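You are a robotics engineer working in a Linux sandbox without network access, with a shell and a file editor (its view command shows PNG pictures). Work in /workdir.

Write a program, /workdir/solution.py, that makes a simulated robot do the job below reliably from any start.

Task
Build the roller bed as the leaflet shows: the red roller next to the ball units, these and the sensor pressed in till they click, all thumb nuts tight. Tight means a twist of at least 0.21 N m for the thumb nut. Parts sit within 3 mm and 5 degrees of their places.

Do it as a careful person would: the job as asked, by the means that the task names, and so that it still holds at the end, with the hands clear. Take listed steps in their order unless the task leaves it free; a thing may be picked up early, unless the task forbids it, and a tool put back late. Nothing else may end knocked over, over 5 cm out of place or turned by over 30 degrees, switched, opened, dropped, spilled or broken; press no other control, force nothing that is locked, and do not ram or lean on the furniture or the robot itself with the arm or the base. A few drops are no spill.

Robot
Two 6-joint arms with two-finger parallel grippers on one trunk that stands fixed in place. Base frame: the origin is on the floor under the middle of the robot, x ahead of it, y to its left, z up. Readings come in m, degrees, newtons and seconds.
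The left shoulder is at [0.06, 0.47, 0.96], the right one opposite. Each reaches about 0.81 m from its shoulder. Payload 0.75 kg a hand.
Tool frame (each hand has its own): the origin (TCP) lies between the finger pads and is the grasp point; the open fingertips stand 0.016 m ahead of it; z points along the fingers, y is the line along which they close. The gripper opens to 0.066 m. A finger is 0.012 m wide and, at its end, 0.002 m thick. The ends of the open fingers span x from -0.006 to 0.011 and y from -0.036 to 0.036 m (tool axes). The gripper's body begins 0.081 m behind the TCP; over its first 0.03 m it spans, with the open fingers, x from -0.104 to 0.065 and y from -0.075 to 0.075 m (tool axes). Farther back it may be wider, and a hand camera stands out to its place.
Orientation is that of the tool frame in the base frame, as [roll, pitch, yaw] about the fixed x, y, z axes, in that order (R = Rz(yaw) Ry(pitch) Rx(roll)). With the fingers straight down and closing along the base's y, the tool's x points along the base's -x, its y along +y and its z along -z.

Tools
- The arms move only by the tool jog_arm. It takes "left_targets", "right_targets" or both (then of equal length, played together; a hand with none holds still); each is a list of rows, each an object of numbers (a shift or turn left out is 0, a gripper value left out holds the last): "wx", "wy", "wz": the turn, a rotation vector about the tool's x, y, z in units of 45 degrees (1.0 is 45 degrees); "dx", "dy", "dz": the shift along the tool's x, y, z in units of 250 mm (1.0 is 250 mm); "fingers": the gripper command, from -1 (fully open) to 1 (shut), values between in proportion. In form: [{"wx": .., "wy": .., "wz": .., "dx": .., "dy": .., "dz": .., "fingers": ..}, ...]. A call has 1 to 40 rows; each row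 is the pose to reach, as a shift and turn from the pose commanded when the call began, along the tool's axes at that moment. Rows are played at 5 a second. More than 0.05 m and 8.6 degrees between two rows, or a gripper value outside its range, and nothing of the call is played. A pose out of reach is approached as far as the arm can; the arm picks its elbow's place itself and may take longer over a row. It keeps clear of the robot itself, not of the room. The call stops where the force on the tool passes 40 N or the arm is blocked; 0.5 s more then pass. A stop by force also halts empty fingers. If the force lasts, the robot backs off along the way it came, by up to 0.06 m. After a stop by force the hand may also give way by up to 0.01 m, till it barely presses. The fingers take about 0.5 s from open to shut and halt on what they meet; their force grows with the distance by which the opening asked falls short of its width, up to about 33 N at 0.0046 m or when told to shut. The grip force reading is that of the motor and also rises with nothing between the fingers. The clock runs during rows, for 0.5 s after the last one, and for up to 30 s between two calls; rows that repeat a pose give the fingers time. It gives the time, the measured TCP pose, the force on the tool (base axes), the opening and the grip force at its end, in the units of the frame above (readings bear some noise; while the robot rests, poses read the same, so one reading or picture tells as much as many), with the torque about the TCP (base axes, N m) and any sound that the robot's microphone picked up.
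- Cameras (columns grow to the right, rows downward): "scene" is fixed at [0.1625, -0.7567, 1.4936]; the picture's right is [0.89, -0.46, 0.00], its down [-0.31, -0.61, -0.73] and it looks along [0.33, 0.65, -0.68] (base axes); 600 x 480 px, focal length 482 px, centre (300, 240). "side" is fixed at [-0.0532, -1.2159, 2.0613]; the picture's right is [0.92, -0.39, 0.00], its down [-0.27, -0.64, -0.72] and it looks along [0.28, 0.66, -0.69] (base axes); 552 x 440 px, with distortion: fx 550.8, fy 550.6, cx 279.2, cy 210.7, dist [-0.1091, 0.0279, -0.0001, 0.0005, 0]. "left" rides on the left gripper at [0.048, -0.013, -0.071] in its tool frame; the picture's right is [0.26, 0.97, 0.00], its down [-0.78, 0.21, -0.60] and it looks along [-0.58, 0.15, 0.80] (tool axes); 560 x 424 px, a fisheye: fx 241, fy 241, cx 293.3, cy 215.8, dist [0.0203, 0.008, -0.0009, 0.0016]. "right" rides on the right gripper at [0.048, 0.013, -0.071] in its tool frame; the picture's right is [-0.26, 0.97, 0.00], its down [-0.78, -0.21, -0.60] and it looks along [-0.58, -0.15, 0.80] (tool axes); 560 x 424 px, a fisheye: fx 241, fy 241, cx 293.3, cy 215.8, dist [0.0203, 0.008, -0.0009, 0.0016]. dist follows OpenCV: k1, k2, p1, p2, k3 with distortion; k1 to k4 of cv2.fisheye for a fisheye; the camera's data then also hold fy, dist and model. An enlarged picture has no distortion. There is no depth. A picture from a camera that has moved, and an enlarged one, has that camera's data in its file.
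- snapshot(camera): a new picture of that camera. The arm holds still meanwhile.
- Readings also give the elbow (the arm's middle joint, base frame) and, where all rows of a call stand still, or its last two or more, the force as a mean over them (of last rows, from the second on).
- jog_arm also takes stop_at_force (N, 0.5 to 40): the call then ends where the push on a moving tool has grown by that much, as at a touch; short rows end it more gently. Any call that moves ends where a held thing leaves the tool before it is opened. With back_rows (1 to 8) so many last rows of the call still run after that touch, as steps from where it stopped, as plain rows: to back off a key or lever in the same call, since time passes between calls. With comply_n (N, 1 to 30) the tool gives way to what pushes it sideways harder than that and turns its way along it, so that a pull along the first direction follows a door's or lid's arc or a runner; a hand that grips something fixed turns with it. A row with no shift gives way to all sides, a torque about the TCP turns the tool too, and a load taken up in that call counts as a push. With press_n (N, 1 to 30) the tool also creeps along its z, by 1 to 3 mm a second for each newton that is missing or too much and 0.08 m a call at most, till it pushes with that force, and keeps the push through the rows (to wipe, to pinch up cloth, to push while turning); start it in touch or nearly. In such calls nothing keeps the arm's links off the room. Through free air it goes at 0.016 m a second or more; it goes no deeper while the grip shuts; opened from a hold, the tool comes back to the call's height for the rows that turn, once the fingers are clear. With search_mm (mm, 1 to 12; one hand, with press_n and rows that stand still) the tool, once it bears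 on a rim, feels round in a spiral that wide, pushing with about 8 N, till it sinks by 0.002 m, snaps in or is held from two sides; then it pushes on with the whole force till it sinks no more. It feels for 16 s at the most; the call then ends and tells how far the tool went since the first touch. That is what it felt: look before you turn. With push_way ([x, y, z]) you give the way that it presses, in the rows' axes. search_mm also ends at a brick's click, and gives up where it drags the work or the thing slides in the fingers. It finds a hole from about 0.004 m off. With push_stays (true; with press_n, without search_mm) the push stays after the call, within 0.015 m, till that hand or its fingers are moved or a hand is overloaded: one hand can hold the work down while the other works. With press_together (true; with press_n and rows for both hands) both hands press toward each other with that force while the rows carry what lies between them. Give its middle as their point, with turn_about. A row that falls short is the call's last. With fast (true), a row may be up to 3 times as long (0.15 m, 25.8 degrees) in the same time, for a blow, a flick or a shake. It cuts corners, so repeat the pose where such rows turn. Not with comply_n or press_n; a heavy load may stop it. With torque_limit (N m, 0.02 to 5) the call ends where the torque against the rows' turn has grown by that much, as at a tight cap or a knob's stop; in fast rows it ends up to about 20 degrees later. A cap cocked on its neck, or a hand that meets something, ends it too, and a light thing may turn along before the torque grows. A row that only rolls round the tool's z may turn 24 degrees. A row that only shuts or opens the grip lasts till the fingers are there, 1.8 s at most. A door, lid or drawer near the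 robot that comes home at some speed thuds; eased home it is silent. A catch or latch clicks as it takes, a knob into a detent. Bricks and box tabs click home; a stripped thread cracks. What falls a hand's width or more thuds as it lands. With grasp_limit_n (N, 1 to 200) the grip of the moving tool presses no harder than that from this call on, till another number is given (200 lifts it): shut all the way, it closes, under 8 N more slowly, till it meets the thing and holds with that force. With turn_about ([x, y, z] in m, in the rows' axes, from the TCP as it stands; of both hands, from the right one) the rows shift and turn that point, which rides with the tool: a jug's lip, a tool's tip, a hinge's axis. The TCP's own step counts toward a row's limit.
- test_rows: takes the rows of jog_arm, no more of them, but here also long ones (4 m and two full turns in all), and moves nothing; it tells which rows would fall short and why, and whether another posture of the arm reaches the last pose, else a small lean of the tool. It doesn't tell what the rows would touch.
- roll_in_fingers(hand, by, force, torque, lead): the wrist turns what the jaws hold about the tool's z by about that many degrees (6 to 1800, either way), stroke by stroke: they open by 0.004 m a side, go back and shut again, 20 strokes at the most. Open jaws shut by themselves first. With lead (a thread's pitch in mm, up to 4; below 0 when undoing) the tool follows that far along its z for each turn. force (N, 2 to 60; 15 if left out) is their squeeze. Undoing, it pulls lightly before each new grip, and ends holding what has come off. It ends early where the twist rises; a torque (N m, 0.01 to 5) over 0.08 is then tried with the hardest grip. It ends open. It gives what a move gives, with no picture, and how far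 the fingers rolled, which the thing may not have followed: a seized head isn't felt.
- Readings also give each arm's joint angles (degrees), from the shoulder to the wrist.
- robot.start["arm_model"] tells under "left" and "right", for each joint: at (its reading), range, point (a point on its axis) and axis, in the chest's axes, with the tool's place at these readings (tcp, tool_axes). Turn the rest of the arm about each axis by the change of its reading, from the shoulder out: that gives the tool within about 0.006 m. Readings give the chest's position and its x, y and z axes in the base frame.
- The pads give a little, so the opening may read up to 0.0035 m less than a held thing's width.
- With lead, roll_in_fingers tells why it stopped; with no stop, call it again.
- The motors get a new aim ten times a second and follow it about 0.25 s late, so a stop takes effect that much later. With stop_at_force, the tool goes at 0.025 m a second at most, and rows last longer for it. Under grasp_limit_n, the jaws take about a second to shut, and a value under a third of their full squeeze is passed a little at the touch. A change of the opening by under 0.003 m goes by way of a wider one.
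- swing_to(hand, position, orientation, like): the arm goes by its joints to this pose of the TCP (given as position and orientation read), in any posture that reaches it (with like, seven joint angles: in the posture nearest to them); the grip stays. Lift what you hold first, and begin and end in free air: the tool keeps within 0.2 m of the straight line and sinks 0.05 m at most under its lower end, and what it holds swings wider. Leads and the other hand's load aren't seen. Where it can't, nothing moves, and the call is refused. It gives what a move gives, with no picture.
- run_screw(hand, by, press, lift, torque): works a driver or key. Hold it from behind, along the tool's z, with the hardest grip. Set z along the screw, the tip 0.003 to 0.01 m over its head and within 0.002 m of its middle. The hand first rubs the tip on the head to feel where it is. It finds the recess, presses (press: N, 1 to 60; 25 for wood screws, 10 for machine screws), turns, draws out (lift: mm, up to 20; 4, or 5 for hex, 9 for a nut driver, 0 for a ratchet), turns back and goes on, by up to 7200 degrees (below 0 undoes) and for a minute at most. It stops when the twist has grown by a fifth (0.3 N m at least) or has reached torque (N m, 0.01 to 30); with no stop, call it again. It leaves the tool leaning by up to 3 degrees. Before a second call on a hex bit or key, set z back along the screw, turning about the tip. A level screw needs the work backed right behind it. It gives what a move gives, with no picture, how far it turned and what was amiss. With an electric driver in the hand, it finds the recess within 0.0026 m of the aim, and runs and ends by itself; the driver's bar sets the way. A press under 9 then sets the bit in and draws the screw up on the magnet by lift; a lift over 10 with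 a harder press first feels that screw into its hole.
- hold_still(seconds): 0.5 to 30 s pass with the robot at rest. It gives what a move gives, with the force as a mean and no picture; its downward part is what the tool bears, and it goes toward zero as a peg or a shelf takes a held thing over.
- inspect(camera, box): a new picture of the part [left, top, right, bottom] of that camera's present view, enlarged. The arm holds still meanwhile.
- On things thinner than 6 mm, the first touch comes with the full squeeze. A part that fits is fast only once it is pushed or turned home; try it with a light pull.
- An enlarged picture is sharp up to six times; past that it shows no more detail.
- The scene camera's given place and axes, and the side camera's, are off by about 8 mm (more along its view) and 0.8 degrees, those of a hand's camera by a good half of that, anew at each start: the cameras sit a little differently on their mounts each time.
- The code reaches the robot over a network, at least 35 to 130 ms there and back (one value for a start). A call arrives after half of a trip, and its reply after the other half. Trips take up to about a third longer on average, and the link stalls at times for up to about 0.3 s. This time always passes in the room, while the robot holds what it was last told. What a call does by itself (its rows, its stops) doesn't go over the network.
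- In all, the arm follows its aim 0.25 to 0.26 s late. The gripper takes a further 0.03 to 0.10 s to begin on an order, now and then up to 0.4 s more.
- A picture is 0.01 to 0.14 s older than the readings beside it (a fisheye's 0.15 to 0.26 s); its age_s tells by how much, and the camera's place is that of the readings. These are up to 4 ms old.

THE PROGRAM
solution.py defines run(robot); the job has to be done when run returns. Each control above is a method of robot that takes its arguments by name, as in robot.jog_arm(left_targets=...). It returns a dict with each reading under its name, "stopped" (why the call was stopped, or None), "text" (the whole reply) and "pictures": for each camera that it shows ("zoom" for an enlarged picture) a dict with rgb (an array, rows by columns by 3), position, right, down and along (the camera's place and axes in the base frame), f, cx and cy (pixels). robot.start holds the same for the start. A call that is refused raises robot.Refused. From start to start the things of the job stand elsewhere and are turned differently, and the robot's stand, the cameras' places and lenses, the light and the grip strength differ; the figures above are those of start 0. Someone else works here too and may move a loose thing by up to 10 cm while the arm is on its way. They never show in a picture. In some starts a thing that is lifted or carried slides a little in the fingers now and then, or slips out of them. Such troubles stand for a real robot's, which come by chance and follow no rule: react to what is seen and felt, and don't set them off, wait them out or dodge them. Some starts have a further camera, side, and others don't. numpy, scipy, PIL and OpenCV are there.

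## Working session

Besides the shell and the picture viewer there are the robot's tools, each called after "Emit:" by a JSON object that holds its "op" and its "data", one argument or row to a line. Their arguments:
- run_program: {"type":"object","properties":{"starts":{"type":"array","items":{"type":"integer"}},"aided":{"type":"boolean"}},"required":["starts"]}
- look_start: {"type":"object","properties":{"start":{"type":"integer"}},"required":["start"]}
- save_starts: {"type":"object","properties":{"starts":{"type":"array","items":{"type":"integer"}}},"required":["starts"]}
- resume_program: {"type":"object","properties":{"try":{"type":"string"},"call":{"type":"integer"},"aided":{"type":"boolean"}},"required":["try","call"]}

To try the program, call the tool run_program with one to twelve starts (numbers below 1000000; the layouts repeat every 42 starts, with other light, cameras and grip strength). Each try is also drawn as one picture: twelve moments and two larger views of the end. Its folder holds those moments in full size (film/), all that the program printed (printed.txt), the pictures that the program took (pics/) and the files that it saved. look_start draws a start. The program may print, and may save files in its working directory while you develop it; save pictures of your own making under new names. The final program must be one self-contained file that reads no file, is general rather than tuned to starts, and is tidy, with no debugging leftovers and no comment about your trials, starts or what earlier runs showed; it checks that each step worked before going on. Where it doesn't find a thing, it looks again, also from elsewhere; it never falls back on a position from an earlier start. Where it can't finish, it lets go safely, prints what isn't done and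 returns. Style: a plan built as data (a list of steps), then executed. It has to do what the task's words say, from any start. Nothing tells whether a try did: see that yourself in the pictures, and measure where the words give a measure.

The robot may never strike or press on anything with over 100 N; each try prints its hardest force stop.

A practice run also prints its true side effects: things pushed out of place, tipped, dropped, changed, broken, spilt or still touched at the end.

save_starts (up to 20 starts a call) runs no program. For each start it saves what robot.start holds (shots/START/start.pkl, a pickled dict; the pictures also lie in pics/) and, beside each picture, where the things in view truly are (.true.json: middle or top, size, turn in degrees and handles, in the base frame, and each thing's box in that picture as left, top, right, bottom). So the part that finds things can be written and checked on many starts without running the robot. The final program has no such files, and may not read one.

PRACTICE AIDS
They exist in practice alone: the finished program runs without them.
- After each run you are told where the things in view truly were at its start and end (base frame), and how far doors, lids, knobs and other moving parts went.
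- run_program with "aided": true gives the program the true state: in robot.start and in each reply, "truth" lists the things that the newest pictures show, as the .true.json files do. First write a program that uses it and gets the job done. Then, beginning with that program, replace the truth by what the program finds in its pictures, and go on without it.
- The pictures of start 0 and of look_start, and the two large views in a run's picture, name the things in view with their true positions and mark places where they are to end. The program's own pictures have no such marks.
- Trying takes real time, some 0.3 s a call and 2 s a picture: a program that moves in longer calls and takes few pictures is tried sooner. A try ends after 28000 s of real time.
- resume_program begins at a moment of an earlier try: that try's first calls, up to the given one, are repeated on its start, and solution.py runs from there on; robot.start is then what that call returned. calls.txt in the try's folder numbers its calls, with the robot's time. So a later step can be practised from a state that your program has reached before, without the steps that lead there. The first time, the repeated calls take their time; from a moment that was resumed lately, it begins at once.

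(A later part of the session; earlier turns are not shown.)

```bash
cd /workdir && cat src/f_cell.py src/h_plan.py
```

```text
# ---------------------------------------------------------------- the work cell: what is where, and moving about in it

WRIST_REACH = 0.598
# Where along the frame (mm), from how far (m), and aside, slant and roll (degrees).
CALIBRATION_VIEWS = [(60, 0.3, 0, 20, 0), (120, 0.22, -50, 45, -20), (100, 0.22, 45, 45, 35), (120, 0.22, 0, 60, 0),
                     (120, 0.22, 0, 25, -60), (120, 0.24, -20, 30, -130), (100, 0.24, 0, 25, 60),
                     (120, 0.24, 20, 30, 130)]


def leaning(azimuth, lean):
    """Fingers down, then leant so that they point along the azimuth; the jaws stay level."""
    return rot_z(azimuth) @ rot_y(-lean) @ DOWN


def pinch(point, turn):
    return pose(point - turn @ PAD, turn)


def within_reach(arm, T):
    """T, drawn toward the shoulder as far as the arm's length demands."""
    wrist = T[:3, 3] - T[:3, 2] * WRIST_TO_TCP - arm.shoulder
    return shifted(T, level(wrist) * min(0.0, np.sqrt(max(WRIST_REACH ** 2 - wrist[2] ** 2, 0)) - norm(wrist[:2])))


def viewpoint(arm, point, distance, azimuth, slant, roll, above):
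    """The tool pose that shows a point so far above the picture's middle, seen at a slant from the vertical."""
    sight = rot_z(azimuth) @ rot_y(-slant) @ -UP
    own = arm.mount[:3, :3] @ rot_x(above) @ UP
    turn = axes_from(sight, rot_z(azimuth)[:, 1]) @ rot_z(roll) @ axes_from(own, (0, 1.0, 0)).T
    return pose(point - sight * distance - turn @ arm.mount[:3, 3], turn)


def home(arm):
    return pose(arm.shoulder + (0.25, arm.side * 0.06, 0.06), DOWN)


class Cell:
    def __init__(self, robot):
        self.robot = robot
        self.left, self.right = self.arms = [Arm(robot, hand) for hand in HANDS]
        self.calibration = Calibration(self.arms)
        self.things = []
        self.held = {}

    @property
    def frame(self):
        return self.calibration.frame

    def on_frame(self, x, y, z):
        return apply(self.frame, np.array([x, y, z]) * MM)

    def other(self, arm):
        return self.right if arm is self.left else self.left

    def standing(self, but=()):
        """Everything that is not in a hand."""
        carried = [thing for thing, _ in self.held.values()]
        return [Thing(FRAME, self.frame)] + [t for t in self.things if t not in carried and t not in but]

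    def screens(self, thing=None):
        """What may hide a thing, or the frame, in a picture."""
        for arm, (carried, in_hand) in self.held.items():
            carried.pose = arm.tool @ in_hand
        if thing is None:
            return [(t.kind.shape, t.pose) for t in self.things
                    if t.kind.width and norm(t.middle - self.frame[:3, 3]) < 0.25]
        return [(t.kind.shape, t.pose) for t in self.things + [Thing(FRAME, self.frame)] if t is not thing
                and t.kind not in (LEAFLET, BACKDROP, DECK)
                and norm(t.middle - thing.middle) < t.kind.radius + thing.kind.radius + 0.04]

    def gaps(self, points, but=()):
        """The distances of points from the bench and what stands on it; 3 cm counts as plenty."""
        distances = np.minimum(points[:, 2] - BENCH, 0.03)
        low, high = points.min(0), points.max(0)
        for thing in self.standing(but):
            middle = thing.middle
            if norm(middle - np.clip(middle, low, high)) < thing.kind.radius + 0.03:
                distances = np.minimum(distances, thing.distance(points) - 0.004 * (thing.kind is LEAFLET))
        return distances

    def hand_room(self, T, opening):
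        points, berth = hand_points(round(opening / MM))
        return min(0.022, (self.gaps(apply(T, points)) - berth).min())

    def travel_room(self, arm, q, opening):
        T = arm.forward(q)
        room = self.hand_room(T, opening)
        if arm in self.held:
            thing, in_hand = self.held[arm]
            room = min(room, self.gaps(apply(T @ in_hand, thing.kind.skin)).min())
        return room

    def way_to(self, arm, T, opening):
        """Joint angles along a way to a pose that keeps off everything, by way of higher and nearer places."""
        ends = [arm.tool, T]
        q_ends = [arm.q, arm.joints_for(T)]
        least = [self.travel_room(arm, q, opening) for q in q_ends]
        for rise, back in ((0, 0), (0.04, 0), (0.09, 0), (0.06, 0.08), (0.16, 0.04), (0.12, 0.16), (0.25, 0.2)):
            vias = [arm.solve(within_reach(arm, shifted(E, (-back * (E[0, 3] > 0.4), 0, rise * (E[2, 3] < 1.0)))))
                    for E in ends if rise]
            corners = [q_ends[0]] + [q for q in vias if q is not None] + [q_ends[1]]
            path = []
            for a, b in zip(corners, corners[1:]):
                way = twist_between(arm.forward(a), arm.forward(b))
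                n = 1 + int(max(norm(way[:3]) / 0.03, np.abs(b - a).max() / (7 * DEG)))
                path += [a + (b - a) * k / n for k in range(1, n + 1)]

            def clear(q):
                place = arm.forward(q)[:3, 3]
                wanted = min(0.02, *(room - 2 * MM + 0.2 * norm(place - E[:3, 3]) for room, E in zip(least, ends)))
                return self.travel_room(arm, q, opening) >= wanted
            if all(clear(q) for q in path):
                return path
        raise Trouble(f"the {arm.hand} hand finds no free way")

    def travel(self, arm, T, opening=None, alone=True):
        if alone:
            self.park(self.other(arm))
        arm.anchor()
        path = self.way_to(arm, T, max(arm.opening, opening or 0))
        path.insert(-1, path[-1] + 0.3 * ((path[-2] if len(path) > 1 else arm.q) - path[-1]))
        arm.drift *= 0.5
        move({arm: arm.along(path, opening, rest=2)})
        if norm(arm.miss(T)) > 0.012 or np.abs(arm.q - path[-1]).max() > 20 * DEG:
            arm.anchored = False
            raise Trouble(f"the {arm.hand} arm did not get to where it was sent")

    def park(self, arm):
        if norm(arm.miss(home(arm))) > 0.03:
            self.travel(arm, home(arm), alone=False)

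    def nearer_arm(self, point):
        return self.left if point[1] > 0 else self.right

    def arm_at_hand(self, point):
        return min(self.arms, key=lambda arm: norm(arm.tool[:3, 3] - point) + norm(arm.shoulder - point))

    def face(self, arm, point, distance, aside=0, slant=15, roll=0, above=14):
        """Brings a hand's camera before a point, as near as can be to the view asked for (in degrees)."""
        changes = [(a, s, d) for a in (0, -25, 25, -50, 50) for s in (0, 10, -10, 20, 30, 40) for d in (0, 0.05, 0.12)]
        for a, s, d in sorted(changes, key=lambda c: abs(c[0]) / 20 + abs(c[1]) / 10 + c[2] / 0.04):
            T = viewpoint(arm, point, distance + d, heading(point - arm.shoulder) + (aside + a) * DEG,
                          (slant + s) * DEG, roll * DEG, above * DEG)
            if (arm.strain(T[None])[0] < 1.5 and self.hand_room(T, FULL_OPENING) > 0.02
                    and self.hand_room(shifted(T, -0.04 * UP), FULL_OPENING) > 0.015):
                return self.travel(arm, T, FULL_OPENING)
        raise Trouble(f"the {arm.hand} camera cannot be brought before a place")

    def calibrate(self):
        """Finds the frame, and learns from pictures of it where the hands and their cameras truly are."""
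        for arm in self.arms:
            arm.swing(arm.aim(arm.joints_for(home(arm))))
        set_fingers(self.arms, FULL_OPENING)
        for arm in self.arms:
            view = arm.look()
            view.usable[:] = 1
            self.calibration.sight_fingers(arm, view)
        pictures = [(self.right, self.find_frame(self.right))]
        self.things = [Thing(LEAFLET, pose(self.frame[:3, 3] + (0.09, y, 0))) for y in (-0.2, 0.2)]
        for arm in (self.right, self.left):
            for x, distance, aside, slant, roll in CALIBRATION_VIEWS:
                with contextlib.suppress(Trouble):
                    self.face(arm, self.on_frame(-arm.side * x, -15, 30), distance, -arm.side * aside, slant,
                              -arm.side * roll, 18)
                    pictures.append((arm, self.sight_frame(arm)))
        self.calibration.review(pictures)
        self.things += [Thing(BACKDROP, pose(self.frame[:3, 3])), Thing(DECK, np.eye(4))]
        for arm in self.arms:
            dbg("calibrated", arm.hand, arm.offsets / DEG, self.frame[:3, 3] * 1000, np.round(self.calibration.misfits))
            if sum(sighting[0] is arm for sighting in self.calibration.sightings) < 5:
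                raise Trouble(f"the {arm.hand} camera does not show the frame well enough")

    def find_frame(self, arm):
        for x, y, aside in ((0.52, -0.02, -12), (0.5, -0.15, 10), (0.5, 0.1, -20), (0.42, -0.02, 20)):
            guess = np.array([x, y, BENCH])
            self.face(arm, guess, 0.44, aside, 25, 0, 20)
            view = arm.look()
            poses = [pose(guess, rot_z(a * DEG)) for a in range(-106, -73, 4)]
            fits = [fit_edges([view], FRAME.shape, T, [0.02, 0.02, 0.015, 0.05, 0.05, 0.05], (8, 6, 5, 4, 3, 2))
                    for T in search_edges(view, FRAME.shape, poses, grid(0.16, 0.2, 0.008))[:4]]
            fit = max(fits, key=lambda fit: fit.score)
            dbg("first", fit.score, fit.count, fit.pose[:3, 3] * 1000)
            if fit.score > 0.55 and fit.count > 500:
                self.calibration.begin(fit.pose)
                self.calibration.add(arm, view, fit)
                return view
        raise Trouble("the frame is not to be seen")

    def sight_frame(self, arm, at=None, radius=0.05):
        view = arm.look(at, radius)
        self.calibration.sight_frame(arm, view, self.screens())
        keep(view, "frame", items=[("FRAME", self.frame)])
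        return view


# ---------------------------------------------------------------- choosing grips

SPIN_STEP = 7.5
SPINS = np.array([pose(turn=rot_z(a * DEG)) for a in np.arange(0, 360, SPIN_STEP)])
END_OVER_END = pose(turn=rot_x(np.pi))
LEVEL_AXIS = rot_x(np.pi / 2)
RELAY_COST = 2.5


class Seat:
    """A place for a thing (mm, in the frame's axes), and the heights above it at which the thing may catch."""

    def __init__(self, position, turn=None, ledges=()):
        self.pose, self.ledges = pose(np.multiply(position, MM), turn), [ledge * MM for ledge in ledges]
        self.holder = None


def hole(y):
    return Seat((HOLE_X, y, BLOCK_TOP - STEM), None, [STEM])


def slot(x):
    return Seat((x, 0, AXLE_HEIGHT), LEVEL_AXIS, [22])


def grip_on(kind, slant):
    """The tool's pose in the axes of a round thing that it grips at a slant (degrees) to the thing's axis."""
    turn = leaning(0, slant * DEG)
    if kind in ROLLERS:
        return pinch(turn[:, 2] * 4 * MM, turn)
    low, high = kind.shape.cylinders[0][3:]
    c, s = np.cos(slant * DEG), np.sin(slant * DEG)
    corner = (3.5 + 3.5 * abs(c) + 4.9 * abs(s)) * MM
    return pinch(UP * (low + corner if c > 0.55 else high - corner - MM if c < -0.55 else (low + high) / 2), turn)


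def backed(T, distance):
    """The tool's pose drawn upward, as straight as the jaws allow."""
    return shifted(T, distance * unit(UP - T[:3, 1] * T[2, 1]))


def spun(kind, T, grip, either_end):
    """The tool poses that hold a round thing so, all round its axis."""
    if abs(T[2, 2]) < 0.99:
        T = pose(T[:3, 3], axes_from(T[:3, 2], np.cross(UP, T[:3, 2])))
    ends = [np.eye(4), END_OVER_END] if either_end and kind in ROLLERS else [np.eye(4)]
    return np.concatenate([T @ end @ SPINS @ grip for end in ends])


class Planner(Lookout):
    """Works out how a thing is to be gripped, and where it has to be set down on its way."""

    def crowding(self, T, thing):
        """How cramped the open hand is round a thing (infinite if there is no room), and the opening to use."""
        for gap, least, extra in ((5.5, 1.0, 0), (3.5, 1.0, 1.0), (2.0, -0.5, LAST_RESORT)):
            opening = thing.kind.width + 2 * gap * MM
            points, berth = hand_points(round(opening / MM))
            gaps = self.gaps(np.vstack([apply(T, points), apply(backed(T, 0.02), points)]), [thing]) - np.tile(berth, 2)
            if gaps.min() > least * MM:
                return extra + np.log1p(0.25 * np.exp(-gaps / (3 * MM)).sum()), opening
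            if gaps.min() < -4 * MM:
                break
        return np.inf, None

    def effort(self, arm, poses):
        """The cost of many tool poses, obstacles aside."""
        raised = poses.copy()
        raised[:, 2, 3] += 0.04
        lean, roll = np.arccos(-0.999999 * poses[:, 2, 2]) / DEG, np.abs(np.arcsin(0.999999 * poses[:, 2, 1])) / DEG
        cost = arm.strain(poses) + 0.2 * arm.strain(raised) + (lean / 55) ** 2 + (roll / 28) ** 2
        return np.where((lean < 64) & (roll < 39), cost + LAST_RESORT * ((lean > 56) | (roll > 32)), np.inf)

    def best_of(self, arm, poses, thing):
        """Cost, pose and opening of the best among many tool poses at a thing."""
        best, efforts = (np.inf, None, None), self.effort(arm, poses)
        for k in np.argsort(efforts):
            if efforts[k] + 0.2 >= best[0]:
                break
            cost, opening = self.crowding(poses[k], thing)
            if efforts[k] + cost < best[0]:
                best = efforts[k] + cost, poses[k], opening
        return best

    def grips(self, thing, T, either_end=True):
        """For each arm and slant that will do, the best way to have the hand round the thing at this pose."""
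        kind = thing.kind
        table = {(arm, slant): self.best_of(arm, spun(kind, T, grip_on(kind, slant), either_end), thing)
                 for arm in self.arms for slant in range(-175, 181, 5) if kind in SMALL or abs(abs(slant) - 90) <= 45}
        return {key: entry for key, entry in table.items() if entry[0] < np.inf}

    def free_spots(self, thing, handy):
        """Spots on the bench; those near a handy place and with room for a thing come first."""
        spots = np.r_[self.frame[:2, 3], BENCH] + (-0.03, 0, 0) + grid(0.16, 0.52, 0.02)
        room = np.min([t.distance(spots + 0.008 * UP, 0.15) for t in self.standing([thing])], axis=0)
        cramped = np.maximum(thing.kind.radius + 0.045 - room, 0)
        return spots[np.argsort(np.linalg.norm(spots[:, :2] - handy[:2], axis=1) + 8 * cramped)]

    def stations(self, thing):
        """Seats on free parts of the bench where a thing can be set down and gripped anew."""
        kind, seats = thing.kind, []
        turns = [rot_z(a * DEG) @ LEVEL_AXIS for a in range(0, 180 if kind in ROLLERS else 360, 45)]
        for handy in ((0.25, 0), (0.42, 0.36 * np.sign(thing.middle[1]))):
            spot = self.free_spots(thing, handy)[0]
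            for turn in turns + [np.eye(3)] * (kind in SMALL):
                T = laid(kind, turn, spot)
                if min(t.distance(apply(T, kind.skin)).min() for t in self.standing([thing])) > 0.012:
                    T = inv(self.frame) @ T
                    seats.append(Seat(T[:3, 3] / MM, T[:3, :3]))
        return seats

    def over_free_spot(self, arm):
        """A tool pose, leaning as now, that has the held thing a little above a free part of the bench."""
        thing, in_hand = self.held[arm]
        turn = (arm.tool @ in_hand)[:3, :3]
        for spot in self.free_spots(thing, (0.42, 0.3 * arm.side))[:200:10]:
            poses = np.array([laid(thing.kind, spin[:3, :3] @ turn, spot + 6 * MM * UP) for spin in SPINS])
            cost, T, _ = self.best_of(arm, poses @ inv(in_hand), thing)
            if cost < LAST_RESORT:
                return shifted(T, 0.015 * UP)
        raise Trouble(f"there is no room to lay the {thing.kind.name} down")

    def next_leg(self, thing, goals, spare_seats, legs_so_far):
        """Arm, tool pose and opening for picking a thing up, and the seat to take it to next."""
        def leg(before, after):
            return min(((before[key][0] + after[key][0], key) for key in before if key in after),
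                       key=lambda item: item[0], default=(np.inf, None))

        here = self.grips(thing, thing.pose, False)
        tables = {goal: self.grips(thing, self.frame @ goal.pose) for goal in goals}
        to_go, relay = dict.fromkeys(goals, 0.0), RELAY_COST * (1 + legs_so_far)
        if here and min(leg(here, table)[0] for table in tables.values()) > relay + 2.5:
            stops = [*self.stations(thing), *spare_seats]
            for seat in stops:
                tables[seat], to_go[seat] = self.grips(thing, self.frame @ seat.pose), np.inf
            for seat in 3 * stops:
                to_go[seat] = relay + min(leg(tables[seat], tables[other])[0] + to_go[other] for other in tables)
        seat = min(tables, key=lambda seat: leg(here, tables[seat])[0] + to_go[seat])
        cost, key = leg(here, tables[seat])
        if cost + to_go[seat] == np.inf:
            dbg("no leg", len(here), [len(t) for t in tables.values()], thing.pose)
            raise Trouble(f"there is no room to grip the {thing.kind.name}")
        dbg("leg", thing.kind.name, key[0].hand, key[1], "cost %.1f+%.1f" % (here[key][0], tables[seat][key][0]), "then %.1f" % to_go[seat], seat.pose[:3, 3] / MM, seat.pose[:3, 2])
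        return key[0], here[key][1], here[key][2], seat

    def rail_grip(self, arm, rail, poses, cants=(0,)):
        """Cost, tool pose in the rail's axes and opening of a grip that serves one arm at all these poses."""
        ways = [(x, skew, lean, shallow, flip, cant) for x in (155, 140, 125, 105) for lean in range(0, 51, 5)
                for skew in ((0, 8, 15, 20, 25) if x == 155 else (0,)) for shallow in (0, 2.6)
                for flip in (0, np.pi) for cant in cants]
        grips = np.array([pinch(np.array([-arm.side * x, 0, 8.5 + 2.5 * min(lean / 35, 1) + shallow]) * MM,
                                rot_x(cant * DEG) @ leaning((arm.side * (skew - 90) + 90) * DEG, lean * DEG)
                                @ rot_z(flip)) for x, skew, lean, shallow, flip, cant in ways])
        efforts = np.array([(skew / 12) ** 2 + abs(x - 130) / 80 + shallow + (cant / 10) ** 2
                            for x, skew, _, shallow, _, cant in ways])
        efforts += sum(self.effort(arm, T @ grips) for T in poses)
        best = np.inf, None, None
        for k in np.argsort(efforts):
            if efforts[k] >= best[0]:
                break
            costs, openings = zip(*(self.crowding(T @ grips[k], rail) for T in poses))
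            if efforts[k] + sum(costs) < best[0]:
                best = efforts[k] + sum(costs), grips[k], min(openings)
                way = ways[k]
        if poses[0] is rail.pose: dbg("rail grip", arm.hand, best[0] < np.inf and way, "%.1f" % best[0])
        return best

    def strokes(self, nut, seated):
        """Arm, grip and range of spin (degrees) in which a nut on its stud is best turned."""
        best, T = (np.inf,), pose(seated[:3, 3])
        for arm in self.arms:
            for slant in range(-10, 51, 5):
                poses = T @ SPINS @ grip_on(NUT, slant)
                costs = [effort + self.crowding(P, nut)[0] if effort < np.inf else effort
                         for P, effort in zip(poses, self.effort(arm, poses))]
                for first in range(len(SPINS)):
                    for steps in (3, 9, 15, 21, 27):
                        cost = max((costs + costs)[first:first + steps + 1]) + 25 / steps
                        if cost < best[0]:
                            best = cost, arm, grip_on(NUT, slant), SPIN_STEP * first, SPIN_STEP * (first + steps)
        if best[0] == np.inf:
            raise Trouble("there is no room to turn the nut")
        dbg("strokes", best[1].hand, "%.1f slant %.0f" % (best[0], np.arcsin(best[2][0, 2]) / DEG), best[3:])
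        return best[1:]
```

```bash
cd /workdir && cat src/g_sight.py
```

```text
# ---------------------------------------------------------------- finding things

# What lies about, in the order in which it is sought, with its length, width and surround on the chart (mm).
STOCK = {RAIL: (330, 20, 8), RED_ROLLER: (118, 30, 10), STEEL_ROLLER: (116, 20, 12), BOARD: (210, 140, 14),
         REST: (245, 130, 14), NUT: (20, 20, 10), SENSOR: (20, 20, 10), BALL_UNIT: (20, 20, 10)}


class Chart:
    """The bench from above, pieced together from views, without what the leaflet hides."""

    PIXEL = 2 * MM

    def __init__(self, views, frame, leaflet):
        x, y = np.meshgrid(np.arange(-0.246, 0.32, self.PIXEL), np.arange(-0.634, 0.635, self.PIXEL))
        self.points = frame[:3, 3] + np.stack([x, y, 0 * x + 0.016], -1)
        self.tints, self.light = np.full(x.shape, GREEN), np.ones(x.shape, np.float32)
        self.sights, best = 0 * self.points + UP, np.zeros(x.shape)
        wedge = [(x, y, z) for x, z in ((-0.008, 0), (0.115, 0.28), (0.21, 0.28), (0.21, 0)) for y in (-0.222, 0.222)]
        for view in views:
            view.paint(view.usable, apply(leaflet.pose, wedge), 0)
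            pixels, sights = view.project(self.points), unit(view.position - self.points)
            steep = view.shows(pixels) * sights[..., 2]
            better, best = steep > np.maximum(best, 0.55), np.maximum(best, steep)
            self.sights[better] = sights[better]
            light = cv2.GaussianBlur(view.rgb[..., 1], (0, 0), 1)
            bench = light[view.tints == GREEN]
            self.tints[better] = sample(view.tints, pixels, cv2.INTER_NEAREST)[better]
            self.light[better] = sample(light, pixels)[better] / (np.median(bench) if len(bench) > 5000 else 130)
        self.seen = best > 0.55

    def evidence(self, kind):
        """How much each pixel looks like that kind of thing."""
        plain = (self.tints == kind.colour).astype(np.float32)
        if kind in (BOARD, REST):
            return (plain * (self.light < 0.7) + (self.tints != GREEN)) / 2
        if kind is RAIL:
            return plain * (self.light > 0.85)
        if kind.colour != GREY:
            return cv2.morphologyEx(plain, cv2.MORPH_CLOSE, np.ones((7, 7)))
        steel = cv2.morphologyEx(plain, cv2.MORPH_OPEN, np.ones((2, 2))) * (0.3 + np.clip(self.light - 0.5, 0, 1))
        if kind is BALL_UNIT:
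            return np.abs(steel - cv2.medianBlur(np.uint8(150 * steel), 25) / 150) * 1.5
        return steel

    def guesses(self, kind):
        """Place, line of sight, heading and mark of each spot where such a thing may lie, the likeliest first."""
        length, width, rim = np.array(STOCK[kind]) * MM / self.PIXEL
        u, v = np.meshgrid(*[np.arange(-int(kind.radius / self.PIXEL) - 12, int(kind.radius / self.PIXEL) + 13)] * 2)
        yaws = np.arange(0, 180, 180 if kind in SMALL else 2 if kind is RAIL else 5) * DEG
        evidence, marks = self.evidence(kind).astype(np.float32), []
        for yaw in yaws:
            c, s = np.cos(yaw), np.sin(yaw)
            beyond = np.maximum(np.abs(u * c + v * s) - length / 2, np.abs(v * c - u * s) - width / 2)
            inside, around = beyond <= 0, (beyond > 1) & (beyond <= 1 + rim)
            marks.append(cv2.filter2D(evidence, -1, inside / inside.sum() - around / around.sum()))
        best, turn = np.max(marks, 0), np.argmax(marks, 0)
        peaks = np.argwhere((best > 0.12) & self.seen & (best >= cv2.dilate(best, np.ones((11, 11)))))
        peaks = sorted(map(tuple, peaks), key=lambda at: -best[at])
        return [(self.points[at], self.sights[at], yaws[turn[at]], best[at]) for at in peaks]


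def laid(kind, turn, place):
    """The pose of a thing that is turned so and rests on that place."""
    middle = turn @ kind.middle
    return pose(place - (middle[0], middle[1], (kind.skin @ turn[2]).min()), turn)


def ways_to_lie(kind, yaw, propped):
    if kind in SMALL:
        return [rot_z(azimuth) @ rot_y(tilt) @ rot_z(phase * DEG) for tilt in np.arange(0, 181, 22.5) * DEG
                for azimuth in np.linspace(0, 2 * np.pi, max(1, round(16 * np.sin(tilt))), endpoint=False)
                for phase in ((0, 22.5) if kind is NUT else (0,))]
    slopes = np.arange(-3, 4) * 0.01 / kind.radius if propped else [0]
    return [rot_z(yaw + (more + half) * DEG) @ rot_y(np.pi / 2 * (kind in ROLLERS) + slope) for slope in slopes
            for more in (-3, -1.5, 0, 1.5, 3) for half in ((0, 180) if kind is BOARD else (0,))]


def long_axis(kind, T):
    return T[:3, 2 if kind in SMALL + ROLLERS else 0]


def on_ray(point, sight, height):
    return point + sight * (height - point[2]) / sight[2]


def likeness(view, kind, T):
    """How well the colours in the picture suit such a thing in that pose (0 to 1)."""
    painted, eye = np.zeros_like(view.usable), apply(inv(T), view.position)[2]
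    for k, solid in sorted(enumerate(kind.solids), key=lambda s: -abs(eye - np.clip(eye, *np.sort(s[1][:, 2])[[0, -1]]))):
        view.paint(painted, apply(T, solid), 1 if k else 2)
    rim = 1 + 2 * int(0.1 * np.sqrt(np.count_nonzero(painted))) * (kind.colour != GREY)
    rows, columns = np.nonzero(cv2.dilate(painted, np.ones((rim, rim))) * view.usable)
    if len(rows) < 30:
        return 0.0
    has, should = view.tints[rows, columns] == kind.colour, painted[rows, columns] == 2
    if kind.colour == GREY:
        return min(1.0, has.mean() / 0.4)
    return (has & should).sum() / max((has | should).sum(), 1)


def match(view, kind, poses, reach, spread, others=(), tries=3, credit=lambda fit: 1.0):
    """The best fit of a thing in a view, from poses that may be so far off."""
    middle = apply(poses[0], kind.middle)
    coarse, fine = view.at_scale(middle, 2.0 if kind in SMALL else 1.0), view.at_scale(middle, 3.5)
    fits = []
    for T in search_edges(coarse, kind.shape, poses, grid(reach, reach, 1.5 * MM), 2)[:tries]:
        fit = fit_edges([coarse], kind.shape, T, spread, (4, 3, 2, 2), others)
        if fine is not coarse:
            fit = fit_edges([fine], kind.shape, T, spread, (4, 3, 2), others, fit.pose)
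        fit.edges, fit.colours = fit.score, likeness(fine, kind, fit.pose)
        fit.score *= fit.colours * min(1.0, fit.count / 40) * credit(fit)
        fits.append(fit)
    return max(fits, key=lambda fit: fit.score)


def without_edges_of(others, view, point):
    """A copy of a view in which the edges of known things near a point do not count."""
    rest, scale = copy.copy(view), view.focal[0] / ((point - view.position) @ view.pose[:3, 2])
    rest.usable, rest._reduced = view.usable.copy(), {}
    for shape, T in others:
        _, pixels, normals = visible_edges(view, shape, T)
        along = normals[:, ::-1] * [1, -1] * shape.spacing * scale / 2
        cv2.polylines(rest.usable, np.int32(np.stack([pixels - along, pixels + along], 1) + 0.5), False, 0,
                      round(3 * MM * scale))
    return rest


def spread_of(shift, height, tilt, yaw=None):
    return np.r_[shift * MM, shift * MM, height * MM, np.array([tilt, tilt, yaw or tilt]) * DEG]


def loose_spread(kind):
    return spread_of(4, 3, 12) if kind in SMALL else spread_of(6, 3, 4 if kind in ROLLERS else 0.7, 3)


def squared(kind, T):
    """The pose, set quite upright or quite upside down where it nearly is."""
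    if abs(T[2, 2]) < np.cos((11 if kind in SMALL else 2.5) * DEG):
        return T
    return turned_about(T, apply(T, kind.middle), rot_between(T[:3, 2], UP * np.sign(T[2, 2])))


def shown(view, thing):
    """The share of a thing that lies within a picture."""
    return view.shows(view.project(apply(thing.pose, thing.kind.skin))).mean()


def best_views(views, thing):
    views = [view for view in views if shown(view, thing) > 0.4]
    return sorted(views, key=lambda view: -shown(view, thing) - unit(view.position - thing.middle)[2])[:2]


class Lookout(Cell):
    """Keeps track of where the loose things are."""

    def __init__(self, robot):
        super().__init__(robot)
        self.leaflet = self.astray = None
        self.sought_in_vain, self.upset = [], False

    def loose(self, kind=None):
        return [t for t in self.standing() if t.kind in STOCK and kind in (None, t.kind) and not t.built_in]

    def lacking(self, kind):
        return kind.count - sum(thing.kind is kind for thing in self.things)

    def find_leaflet(self):
        guess = self.frame[:3, 3] + (0.17, 0, 0)
        poses = [pose(guess, rot_z(a * DEG)) for a in range(-28, 29, 4)]
        for arm, aside in ((self.left, 20), (self.right, -20), (self.right, 0), (self.left, 0)):
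            self.face(arm, guess + (0.03, arm.side * 0.05, 0.08), 0.45, aside, 55, 0, 25)
            view = arm.look()
            fit = max((fit_edges([view], LEAFLET.shape, T, spread_of(20, 1, 0.2, 6), (8, 6, 4, 3, 2))
                       for T in search_edges(view, LEAFLET.shape, poses, grid(0.12, 0.24, 0.008))[:4]),
                      key=lambda fit: fit.score)
            dbg("leaflet", fit.score, fit.count, fit.pose[:3, 3])
            if fit.score > 0.75 and fit.count > 70:
                self.leaflet = Thing(LEAFLET, fit.pose)
                self.things = [t for t in self.things if t.kind is not LEAFLET] + [self.leaflet]
                return
        raise Trouble("the leaflet is not to be seen")

    def ground(self, point):
        """The height at which something would come to lie there."""
        column = np.array([(point[0], point[1], BENCH + z * MM) for z in range(62)])
        filled = np.arange(62) == 0
        for thing in self.standing():
            if not thing.kind.width:
                filled |= thing.distance(column, MM) < 0.6 * MM
        return column[filled, 2].max()

    def levels(self, kind, point):
        """The lowest and the highest level that such a thing may rest on near a point."""
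        heights = [self.ground(point + step) for step in grid(0.012, 0.012, 0.012)] if kind.width else [BENCH]
        return sorted({min(heights), max(heights)})

    def may_be_propped(self, kind, point):
        """Whether a part near that point may have fallen onto the frame."""
        beyond = np.abs(apply(inv(self.frame), point)[:2]) - FRAME.high[:2]
        return self.upset and kind.width > 0 and beyond.max() < 0.01 + kind.radius / 2

    def ways_at(self, kind, point, sight, yaw, propped):
        """The poses that a thing may have whose middle is near a line of sight."""
        heights = self.levels(kind, point)
        poses = [laid(kind, turn, np.r_[point[:2], z]) for turn in ways_to_lie(kind, yaw, propped)
                 for z in heights + [BENCH + z * MM for z in (22, 38, 54) if propped]]
        if kind in PEGS and heights[-1] > BENCH:
            poses.append(pose(np.r_[point[:2], heights[-1] - STEM * MM]))
        middles = [apply(T, kind.middle) for T in poses]
        return [shifted(T, on_ray(point, sight, middle[2]) - middle) for T, middle in zip(poses, middles)]

    def rested(self, kind, T, view):
        """A pose seen in a view, slid along the line of sight onto the level that it is near."""
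        T = squared(kind, T)
        middle, foot = apply(T, kind.middle), apply(T, kind.skin)[:, 2].min()
        heights = self.levels(kind, middle)
        if kind in PEGS and heights[-1] > BENCH + STEM * MM and T[2, 2] > 0.99:
            heights.append(heights[-1] - STEM * MM)
        rise, sight = min((z - foot for z in heights), key=abs), view.position - middle
        return shifted(T, sight * rise / sight[2]) if abs(rise) < 9 * MM else T

    def survey(self, near=None):
        """Looks the bench over, from a given place outward, till no part is missing."""
        places = [self.frame[:3, 3] + (x, y, 0.01) for k, y in enumerate((0.55, 0.33, 0.11, -0.11, -0.33, -0.55))
                  for x in (-0.17, 0.02, 0.2)[::(-1) ** k]]
        batches = [places]
        if near is not None:
            self.upset = True
            order = sorted(range(len(places)), key=lambda k: norm(places[k] - near))
            batches = [[near]] + [[places[k] for k in sorted(part)] for part in (order[:4], order[4:])]
        views = []
        for batch in batches:
            for place in batch:
                arm = self.nearer_arm(place)
                with contextlib.suppress(Trouble):
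                    self.face(arm, place, 0.41, 0, 8, 0, 27)
                    views.append(arm.look(place, 0.175))
                    keep(views[-1], "tile", frame=self.frame)
            self.take_stock(views, 0.62 if batch is batches[-1] else 0.8)
            if not any(self.lacking(kind) for kind in STOCK):
                break

    def take_stock(self, views, least):
        """Brings the list of things up to date as far as these views reach."""
        chart = Chart(views, self.frame, self.leaflet)
        for thing in self.loose():
            showing = [view for view in best_views(views, thing) if shown(view, thing) > 0.9]
            if showing and all(self.refit(thing, view).score < 0.4 for view in showing):
                dbg("stock drops", thing.kind.name, thing.middle)
                self.things.remove(thing)
        for kind in filter(self.lacking, STOCK):
            found, tried = [], collections.Counter()
            for point, sight, yaw, mark in chart.guesses(kind):
                doubt = self.doubt(kind, point, sight)
                tried[doubt] += 1
                if doubt == np.inf or tried[doubt] > self.lacking(kind) + 4:
                    continue
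                turn = rot_z(yaw) @ rot_y(np.pi / 2 * (kind in ROLLERS))
                rough = Thing(kind, pose(point - turn @ kind.middle, turn))
                in_vain = sum(k is kind and norm(np.cross(p - point, sight)) < 0.025 for k, p in self.sought_in_vain)
                for view in best_views(views, rough):
                    fit = self.recognise(rough, sight, view, 0.009)
                    rating = fit.score + 0.5 * min(mark, 1) - doubt - 0.2 * in_vain * (fit.score < 0.55 or doubt > 0)
                    found.append((rating, Thing(kind, self.rested(kind, fit.pose, view)), view))
            for rating, thing, view in sorted(found, key=lambda item: -item[0]):
                if self.lacking(kind) and rating > least \
                        and self.doubt(kind, thing.middle, unit(view.position - thing.middle)) < np.inf:
                    self.things.append(thing)
                    dbg("stock", kind.name, "%.2f" % rating, thing.middle * 1000, thing.pose[2, 2].round(2))

    def doubt(self, kind, point, sight):
        """How much the known things speak against such a thing being what is seen at a point."""
        ray = on_ray(point, sight, BENCH + np.arange(15, 76, 6)[:, None] * MM)
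        if any(t.kind is kind and t.distance(ray).min() < 2 * MM for t in self.standing()):
            return np.inf
        rivals = [t for t in self.standing() if t.kind in (FRAME, LEAFLET) or bool(t.kind.width) == bool(kind.width)]
        rivals = [t for t in rivals if t.distance(ray[:5]).min() < (8 if kind.colour == GREY else 2) * MM]
        if self.may_be_propped(kind, point) and all(t.kind is FRAME or t.built_in for t in rivals):
            return 0.2 * bool(rivals and kind.colour == GREY)
        return np.inf if rivals else 0.0

    def recognise(self, thing, sight, view, reach):
        """Fits a loose thing that lies somehow near a line of sight through its supposed middle."""
        def credit(fit):
            """A thing near the frame has to be in plain view and to rest on something, not in it."""
            if not propped:
                return 1.0
            skin, slide = apply(fit.pose, kind.skin), unit(view.position - thing.middle)
            gap = min(abs(self.gaps(skin + slide * s * MM, [thing]).min()) for s in range(-9, 13, 3))
            share = fit.count / len(kind.shape.points)
            return np.exp(-(gap / (6 * MM)) ** 2) * min(1.0, share / (0.4 if kind in SMALL else 0.65))

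        kind, others, propped = thing.kind, self.screens(thing), self.may_be_propped(thing.kind, thing.middle)
        yaw, rest = heading(long_axis(kind, thing.pose)), without_edges_of(others, view, thing.middle)
        poses = self.ways_at(kind, thing.middle, sight, yaw, False) + [thing.pose] * (thing in self.things)
        fit = match(rest if kind is BALL_UNIT else view, kind, poses, reach, loose_spread(kind), others, 8, credit)
        if propped and fit.score < 0.85:
            poses = self.ways_at(kind, thing.middle, sight, yaw, True)
            rival = match(rest, kind, poses, reach, loose_spread(kind), others, 12, credit)
            return rival if rival.score > fit.score + 0.05 else fit
        return fit

    def refit(self, thing, view, reach=0.012, spread=None):
        """Fits a thing near where it is believed to be."""
        if spread is None:
            spread = spread_of(4, 2, 3) if thing.kind in SMALL else spread_of(4, 2, 1, 2)
        phases = (0, 15, 30) if thing.kind is NUT else (0,)
        poses = [thing.pose @ pose(turn=rot_z(phase * DEG)) for phase in phases]
        return match(view, thing.kind, poses, reach, spread, self.screens(thing), 2)

    def glance(self, arm, at, but=None):
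        """Checks on the things round a place, and seeks them if they have been moved. Tells whether all was well."""
        view = self.sight_frame(arm) if Thing(FRAME, self.frame).distance([at], 0.1)[0] < 0.1 else arm.look()
        for thing in self.loose():
            if thing is not but and norm(thing.middle - view.position) < 0.3 + thing.kind.radius / 2 \
                    and shown(view, thing) > 0.9 - 2 * thing.kind.radius:
                fit = self.refit(thing, view)
                if fit.score < 0.4:
                    fit = self.refit(thing, arm.look(thing.middle, thing.kind.radius + 0.03), 0.015, loose_spread(thing.kind))
                if fit.score < 0.3:
                    dbg("glance misses", thing.kind.name, thing.middle, fit.score, fit.count)
                    keep(view, "glance", items=[(NAMES[id(thing.kind)], thing.pose)])
                    self.survey(thing.middle)
                    return False
                if fit.score > 0.5 and thing.distance([at], 0.1)[0] < 0.1:
                    thing.pose = self.rested(thing.kind, fit.pose, view)
        return True

    def study(self, thing):
        """Looks closely at a loose thing, from more sides if need be, to tell just how it lies."""
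        kind, arm = thing.kind, self.nearer_arm(thing.middle)
        views, likely, score = [], [], 0
        for aside, slant in ((40, 32), (-45, 32), (0, 15)) if kind in SMALL else ((10, 15), (50, 32), (-45, 32)):
            self.face(arm, thing.middle, 0.17 + 1.2 * kind.radius, arm.side * aside, slant, 0, 20)
            views.append(arm.look(thing.middle, kind.radius + 0.025))
            fit = self.recognise(thing, UP, views[-1], 0.015)
            dbg("study", kind.name, "%.2f %.2f" % (fit.edges, fit.colours), tw(thing.pose, fit.pose)[:3], fit.pose[:3, 2])
            keep(views[-1], "study", items=[(NAMES[id(kind)], fit.pose)])
            likely.append(Thing(kind, fit.pose))
            T, score = fit.pose, fit.score
            if len(views) > 1:
                score, T = max((self.judge(thing, rival.pose, views) for rival in likely), key=lambda item: item[0])
            if score < 0.15 or score > 0.6 and (kind not in SMALL or abs(T[2, 2]) > 0.99 or len(views) > 1):
                break
        if score < 0.45:
            self.astray = thing
            self.sought_in_vain.append((kind, thing.middle))
            raise Trouble(f"the {kind.name} is not where it was")
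        thing.pose = self.rested(kind, T, views[-1])
        if not self.glance(arm, thing.middle, thing):
            raise Trouble("things have been moved")

    def judge(self, thing, T, views):
        """How well a pose of a thing suits the better two views, and the pose with their mean turn."""
        fits = [match(view, thing.kind, [T], 0.009, spread_of(4, 2, 5, 12), self.screens(thing)) for view in views]
        second, first = sorted(fits, key=lambda fit: fit.score)[-2:]
        turn = rot_between(first.pose[:3, 2], unit(first.pose[:3, 2] + second.pose[:3, 2]))
        return (first.score + second.score) / 2, turned_about(first.pose, apply(first.pose, thing.kind.middle), turn)

    def seek(self, thing):
        """Finds a thing anew that is no longer known to be where it was."""
        self.things.remove(thing)
        self.survey(np.r_[thing.middle[:2], BENCH + 0.01])
        for found in self.loose(thing.kind):
            if norm(found.middle - thing.middle) < 0.02:
                found.tries = thing.tries
```

```bash
cd /workdir && sed -n 1,260p src/i_skills.py
```

```text
# ---------------------------------------------------------------- handling

RING = [(0, 0)] + [(r * np.cos(a), r * np.sin(a)) for r in (1.0, 2.0) for a in np.arange(7) * 2.69 + r]


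def pushing(newtons):
    return np.array([0, 0, -newtons, 0, 0, 0.0])


def working_point(arm, thing):
    """The point of a thing, in its own axes, that this arm has to bring to its place."""
    return np.array([-arm.side * STUD_X * MM * (thing.kind is RAIL), 0, 0])


def jaws_level(in_hand):
    """The tool's pose in the axes of a round thing, spun so that the jaws close along the thing's y."""
    grip = inv(in_hand)
    return pose(turn=rot_z(np.pi / 2 - heading(grip[:, 1]))) @ grip


class Handler(Planner):
    """Picks things up, carries them, threads them in and lets them go."""

    def holds(self, arm):
        kind = self.held[arm][0].kind
        return -4.5 * MM < arm.opening - kind.width < (6.5 if kind is RAIL else 2.5) * MM

    def hold(self, arm, thing, T):
        self.held[arm] = thing, inv(arm.tool) @ T
        arm.tip, arm.load = apply(self.held[arm][1], working_point(arm, thing)), thing.kind.weight

    def unhand(self, arm):
        if arm in self.held:
            thing, in_hand = self.held.pop(arm)
            thing.pose = arm.tool @ in_hand
        arm.tip, arm.load = PAD, 0.0

    def close_look(self, arm, thing, reach, spread=None):
        """Fits a thing in an enlarged picture of what is near the hand."""
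        at = apply(thing.pose, 0.9 * working_point(arm, thing) + thing.kind.middle)
        view = arm.look(at, reach + (0.04 if thing.kind is RAIL else thing.kind.radius + 0.006))
        fit = self.refit(thing, view, reach, spread)
        dbg("close", arm.hand, thing.kind.name, "%.2f n %d" % (fit.score, fit.count), tw(thing.pose, fit.pose))
        keep(view, "close", items=[(NAMES[id(thing.kind)], fit.pose), ("FRAME", self.frame)])
        return fit

    def look_in_hand(self, arm):
        """Notes how the thing now sits in the fingers."""
        thing, in_hand = self.held[arm]
        if not self.holds(arm):
            raise Trouble(f"the {thing.kind.name} has left the fingers")
        pads, jaws = apply(arm.tool, PAD), arm.tool[:3, 1]
        spread = spread_of(2, 2, 5, 12) * ((1, 1, 1, 0.6, 0.1, 0.25) if thing.kind is RAIL else 1)
        believed = thing.pose = arm.tool @ in_hand
        fit = self.close_look(arm, thing, 3 * MM, spread)
        if fit.score < 0.55:
            turns = range(-60, 61, 10) if thing.kind in SMALL else range(-15, 16, 5)
            poses = [shifted(turned_about(believed, pads, rot(jaws * a * DEG)), z * MM * UP)
                     for a in turns for z in (-10, -5, 0, 5)]
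            view = arm.look(pads, min(thing.kind.radius, 0.07) + 0.02)
            fit = max(fit, match(view, thing.kind, poses, 0.012, spread, (), 6), key=lambda fit: fit.score)
            dbg("wider", "%.2f" % fit.score, tw(believed, fit.pose))
            keep(view, "wider", items=[(NAMES[id(thing.kind)], fit.pose)])
        if fit.score < 0.3:
            raise Trouble(f"the {thing.kind.name} is not to be made out in the fingers")
        self.hold(arm, thing, fit.pose)

    def grasp(self, thing, grips):
        """Shuts the fingers on a thing. grips: for each arm, the tool's pose and the opening."""
        kind, goals, seen = thing.kind, {}, {}
        for arm, (T, opening) in grips.items():
            self.travel(arm, backed(T, 0.035), opening, alone=len(grips) == 1)
        self.astray = thing
        for arm, (T, _) in grips.items():
            fit = self.close_look(arm, thing, 0.012)
            seen[arm] = squared(kind, fit.pose)
            core = apply(inv(thing.pose) @ T, PAD) * (1 if kind is RAIL else UP)
            shift = apply(seen[arm], core) - apply(thing.pose, core)
            if fit.score < 0.35 or norm(shift) > 0.012:
                raise Trouble(f"the {kind.name} is not under the hand")
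            turn = rot_between(long_axis(kind, thing.pose), long_axis(kind, seen[arm]))
            goals[arm] = shifted(turned_about(T, apply(T, PAD), turn), shift)
        for height, across, upward in ((0.018, 1.2 * MM, 4 * MM), (0, 0.9 * MM, 1.0 * MM)):
            stage = {arm: backed(T, height) for arm, T in goals.items()}
            glide(stage, 0.03)
            settle(stage, across, upward, 4)
        dbg("at grip", *[arm.miss(T) / MM for arm, T in goals.items()])
        if any(norm(arm.miss(T)) > 5 * MM for arm, T in goals.items()):
            raise Trouble(f"the fingers do not get round the {kind.name}")
        set_fingers(grips, 0.0, 4)
        for arm, T in seen.items():
            jaws = arm.tool[:3, 1]
            self.hold(arm, thing, T if kind is RAIL else shifted(T, jaws * (jaws @ (arm.tool - T)[:3, 3])))
        dbg("shut", [arm.opening / MM for arm in grips])
        if not all(self.holds(arm) for arm in grips):
            raise Trouble(f"the fingers have missed the {kind.name}")

    def pick(self, thing, grips):
        self.grasp(thing, grips)
        self.lift(grips, 0.012, 0.02)
        self.lift(grips, 0.028)
        for arm in grips:
            self.look_in_hand(arm)

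    def lift(self, arms, height, speed=0.06):
        glide({arm: within_reach(arm, shifted(arm.tool, height * UP)) for arm in arms}, speed, rest=1)

    def let_go(self, openings):
        for arm in openings:
            self.unhand(arm)
        move({arm: [(arm.aim(arm.q), None)] + [(arm.aim(arm.q), opening)] * 4 for arm, opening in openings.items()})
        glide({arm: within_reach(arm, backed(arm.tool, 0.035)) for arm in openings}, 0.03, rest=1)

    def aimed(self, arm, T, goal):
        """The tool pose near T that gives the held thing the goal's place and axis."""
        thing, in_hand = self.held[arm]
        axis = (T @ in_hand)[:3, 2]
        turn = rotvec(rot_between(axis, goal[:3, 2] * np.sign(axis @ goal[:3, 2])))
        T = nudged(T, np.r_[0, 0, 0, goal[:3, 0] * (turn @ goal[:3, 0]) if thing.kind is RAIL else turn])
        return shifted(T, apply(goal, working_point(arm, thing)) - apply(T, arm.tip))

    def thread_in(self, thing, tools, seat):
        """Lowers a held thing onto its seat. Where it catches, it is lifted, seen anew and tried a little aside."""
        def above(height, aside=0, arms=tools):
            return {arm: shifted(self.aimed(arm, tools[arm], self.frame @ seat.pose), height * UP + aside)
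                    for arm in arms}

        def caught():
            return [arm for arm, T in above(passed).items() if arm.miss(T)[2] < 0]

        for ledge in seat.ledges:
            passed, stuck = 5.5 * MM if thing.kind in ROLLERS else ledge - 3.2 * MM, list(tools)
            for x, y in RING:
                aside = self.frame[:3, :3] @ (x, y, 0) * MM * (1 if ledge == seat.ledges[0] else 0.6)
                if ledge == seat.ledges[0]:
                    glide(above(ledge + 4 * MM, 0, stuck), 0.04)
                    for arm in stuck:
                        self.sight_frame(arm)
                        self.look_in_hand(arm)
                hover = above(ledge + 2.5 * MM, aside, stuck)
                glide(hover, 0.02)
                settle(hover, 0.45 * MM, 1.5 * MM, 8 if ledge == seat.ledges[0] else 2)
                dbg("hover", *[arm.miss(T) / MM for arm, T in hover.items()], true_of(self, thing))
                for push in (0, 3):
                    glide(above(max(passed - 5 * MM, 0), aside), 0.012, push=pushing(push))
                    dbg("lowered" if not push else "pushed", *[arm.miss(T) / MM for arm, T in above(0).items()], *[arm.force for arm in tools])
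                    stuck = caught()
                    if not stuck:
                        break
                if not stuck:
                    break
            else:
                raise Trouble(f"the {thing.kind.name} does not go in")
        glide(above(-0.5 * MM), 0.025, push=pushing(1))
        dbg("down", *[arm.miss(T) / MM for arm, T in above(0).items()], *[arm.force for arm in tools])

    def press(self, arm, T, forces):
        """Pushes harder and harder toward a pose till a click is heard."""
        for force in forces:
            if not arm.heard_click:
                play({arm: arm.along([arm.joints_for(T)], push=pushing(force), rest=3)[:-1]})
                dbg("press", force, arm.miss(T) / MM, arm.force)

    def place(self, arm, seat):
        """Takes the held round thing to a seat and leaves it there."""
        thing, in_hand = self.held[arm]
        goal = shifted(self.frame @ seat.pose, 1.5 * MM * UP)
        cost, T, opening = self.best_of(arm, spun(thing.kind, goal, jaws_level(in_hand), True), thing)
        if cost == np.inf:
            raise Trouble(f"the {thing.kind.name} sits badly in the fingers")
        self.travel(arm, within_reach(arm, shifted(T, (max(seat.ledges, default=0) + 0.02) * UP)))
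        arm.heard_click = False
        if seat.ledges:
            self.thread_in(thing, {arm: T}, seat)
        else:
            self.look_in_hand(arm)
            glide({arm: self.aimed(arm, T, shifted(goal, -4.5 * MM * UP))}, 0.02)
            dbg("set down", arm.miss(self.aimed(arm, T, self.frame @ seat.pose)) / MM, arm.force)
        if seat.ledges and thing.kind in PEGS:
            self.press(arm, self.aimed(arm, T, self.frame @ seat.pose), (6, 11, 16, 21))
            if arm.heard_click:
                self.build_in(thing, seat)
        self.let_go({arm: opening})

    def build_in(self, thing, seat):
        thing.pose, thing.built_in, seat.holder, self.astray = self.frame @ seat.pose, True, thing, None

    def bring(self, thing, goals, spare_seats=()):
        """Takes a round thing to one of these seats, setting it down and gripping it anew where it has to."""
        for legs in range(6):
            arm, T, opening, seat = self.next_leg(thing, goals, spare_seats, legs)
            self.pick(thing, {arm: (T, opening)})
            self.place(arm, seat)
            if seat in goals:
                return arm
            self.study(thing)
        raise Trouble(f"the {thing.kind.name} cannot be turned the right way")

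    def put_down(self):
        """Lays down what is held, just as it is held: on a free part of the bench, a rail just beside the wall."""
        arms = list(self.held)
        arm, thing = arms[0], self.held[arms[0]][0]
        _, y, z = apply(inv(self.frame) @ arm.tool, arm.tip) / MM
        with contextlib.suppress(Trouble):
            if thing.kind is not RAIL:
                self.lift(arms, 0.02)
                self.travel(arm, self.over_free_spot(arm))
            elif z > STUD_TOP and 50 < abs(y) < 110:
                aside = self.frame[:3, 1] * (np.sign(y) * (35 if abs(y) < 85 else 120) - y) * MM
                glide({arm: within_reach(arm, shifted(arm.tool, aside)) for arm in arms}, 0.03)
        goals = {}
        for arm in arms:
            skin = apply(arm.tool @ self.held[arm][1], thing.kind.skin)
            near = skin[np.linalg.norm(skin - arm.tool[:3, 3], axis=1) < 0.09]
            points = np.vstack([near, apply(arm.tool, hand_points(round(arm.opening / MM))[0])])
            drop = next(d for d in np.arange(0, 1, MM) if self.gaps(points - d * UP).min() < MM)
            goals[arm] = within_reach(arm, shifted(arm.tool, -drop * UP))
        glide(goals, 0.03)

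    def free_hands(self):
        """After a mishap: lays down what is still held, opens the fingers and draws the hands up."""
        for arm in list(self.held):
            if not self.holds(arm):
                self.unhand(arm)
        if self.held:
            with contextlib.suppress(Trouble):
                self.put_down()
        low = [arm for arm in self.arms if arm in self.held or arm.tool[2, 3] < BENCH + 0.12]
        if low:
            self.let_go({arm: min(arm.opening + 0.009, FULL_OPENING) for arm in low})


# ---------------------------------------------------------------- building

THREAD_PITCH = 1.0 * MM
SNUG_TORQUE, FIRM_TORQUE, TIGHT_TORQUE = 0.15, 0.33, 0.25     # N m; the last is enough where the grip slips sooner
SHORT_STROKE = 22.5


class Fitter(Handler):
    """The skills that the leaflet's steps call for."""

    def sits(self, thing, seat, slack=3 * MM):
        """Looks, from more sides if need be, whether a thing is on its seat."""
        kind = thing.kind
        for aside in (0, 45, -45):
            middle = apply(self.frame @ seat.pose, kind.middle)
            arm = self.arm_at_hand(middle)
            self.face(arm, middle, 0.17 + 1.1 * kind.radius, aside, 35, 0, 20)
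            self.sight_frame(arm)
            view, goal = arm.look(middle, kind.radius + 0.02), self.frame @ seat.pose
            spread = spread_of(2, 2, 2, 20 if kind is NUT else 2)
            fit = match(view, kind, [goal, thing.pose], 1.5 * MM, spread, self.screens(thing))
            askew = np.arccos(min(1, abs(long_axis(kind, fit.pose) @ long_axis(kind, goal))))
            dbg("seated?", kind.name, "%.2f" % fit.score, (inv(self.frame) @ fit.pose - seat.pose)[:3, 3] / MM, "%.1f" % (askew / DEG))
            keep(view, "seated", items=[(NAMES[id(kind)], fit.pose)])
            if fit.score > 0.4 and norm((fit.pose - goal)[:3, 3]) < slack and askew < min(5 * DEG, 4 * MM / kind.radius):
                return True
```

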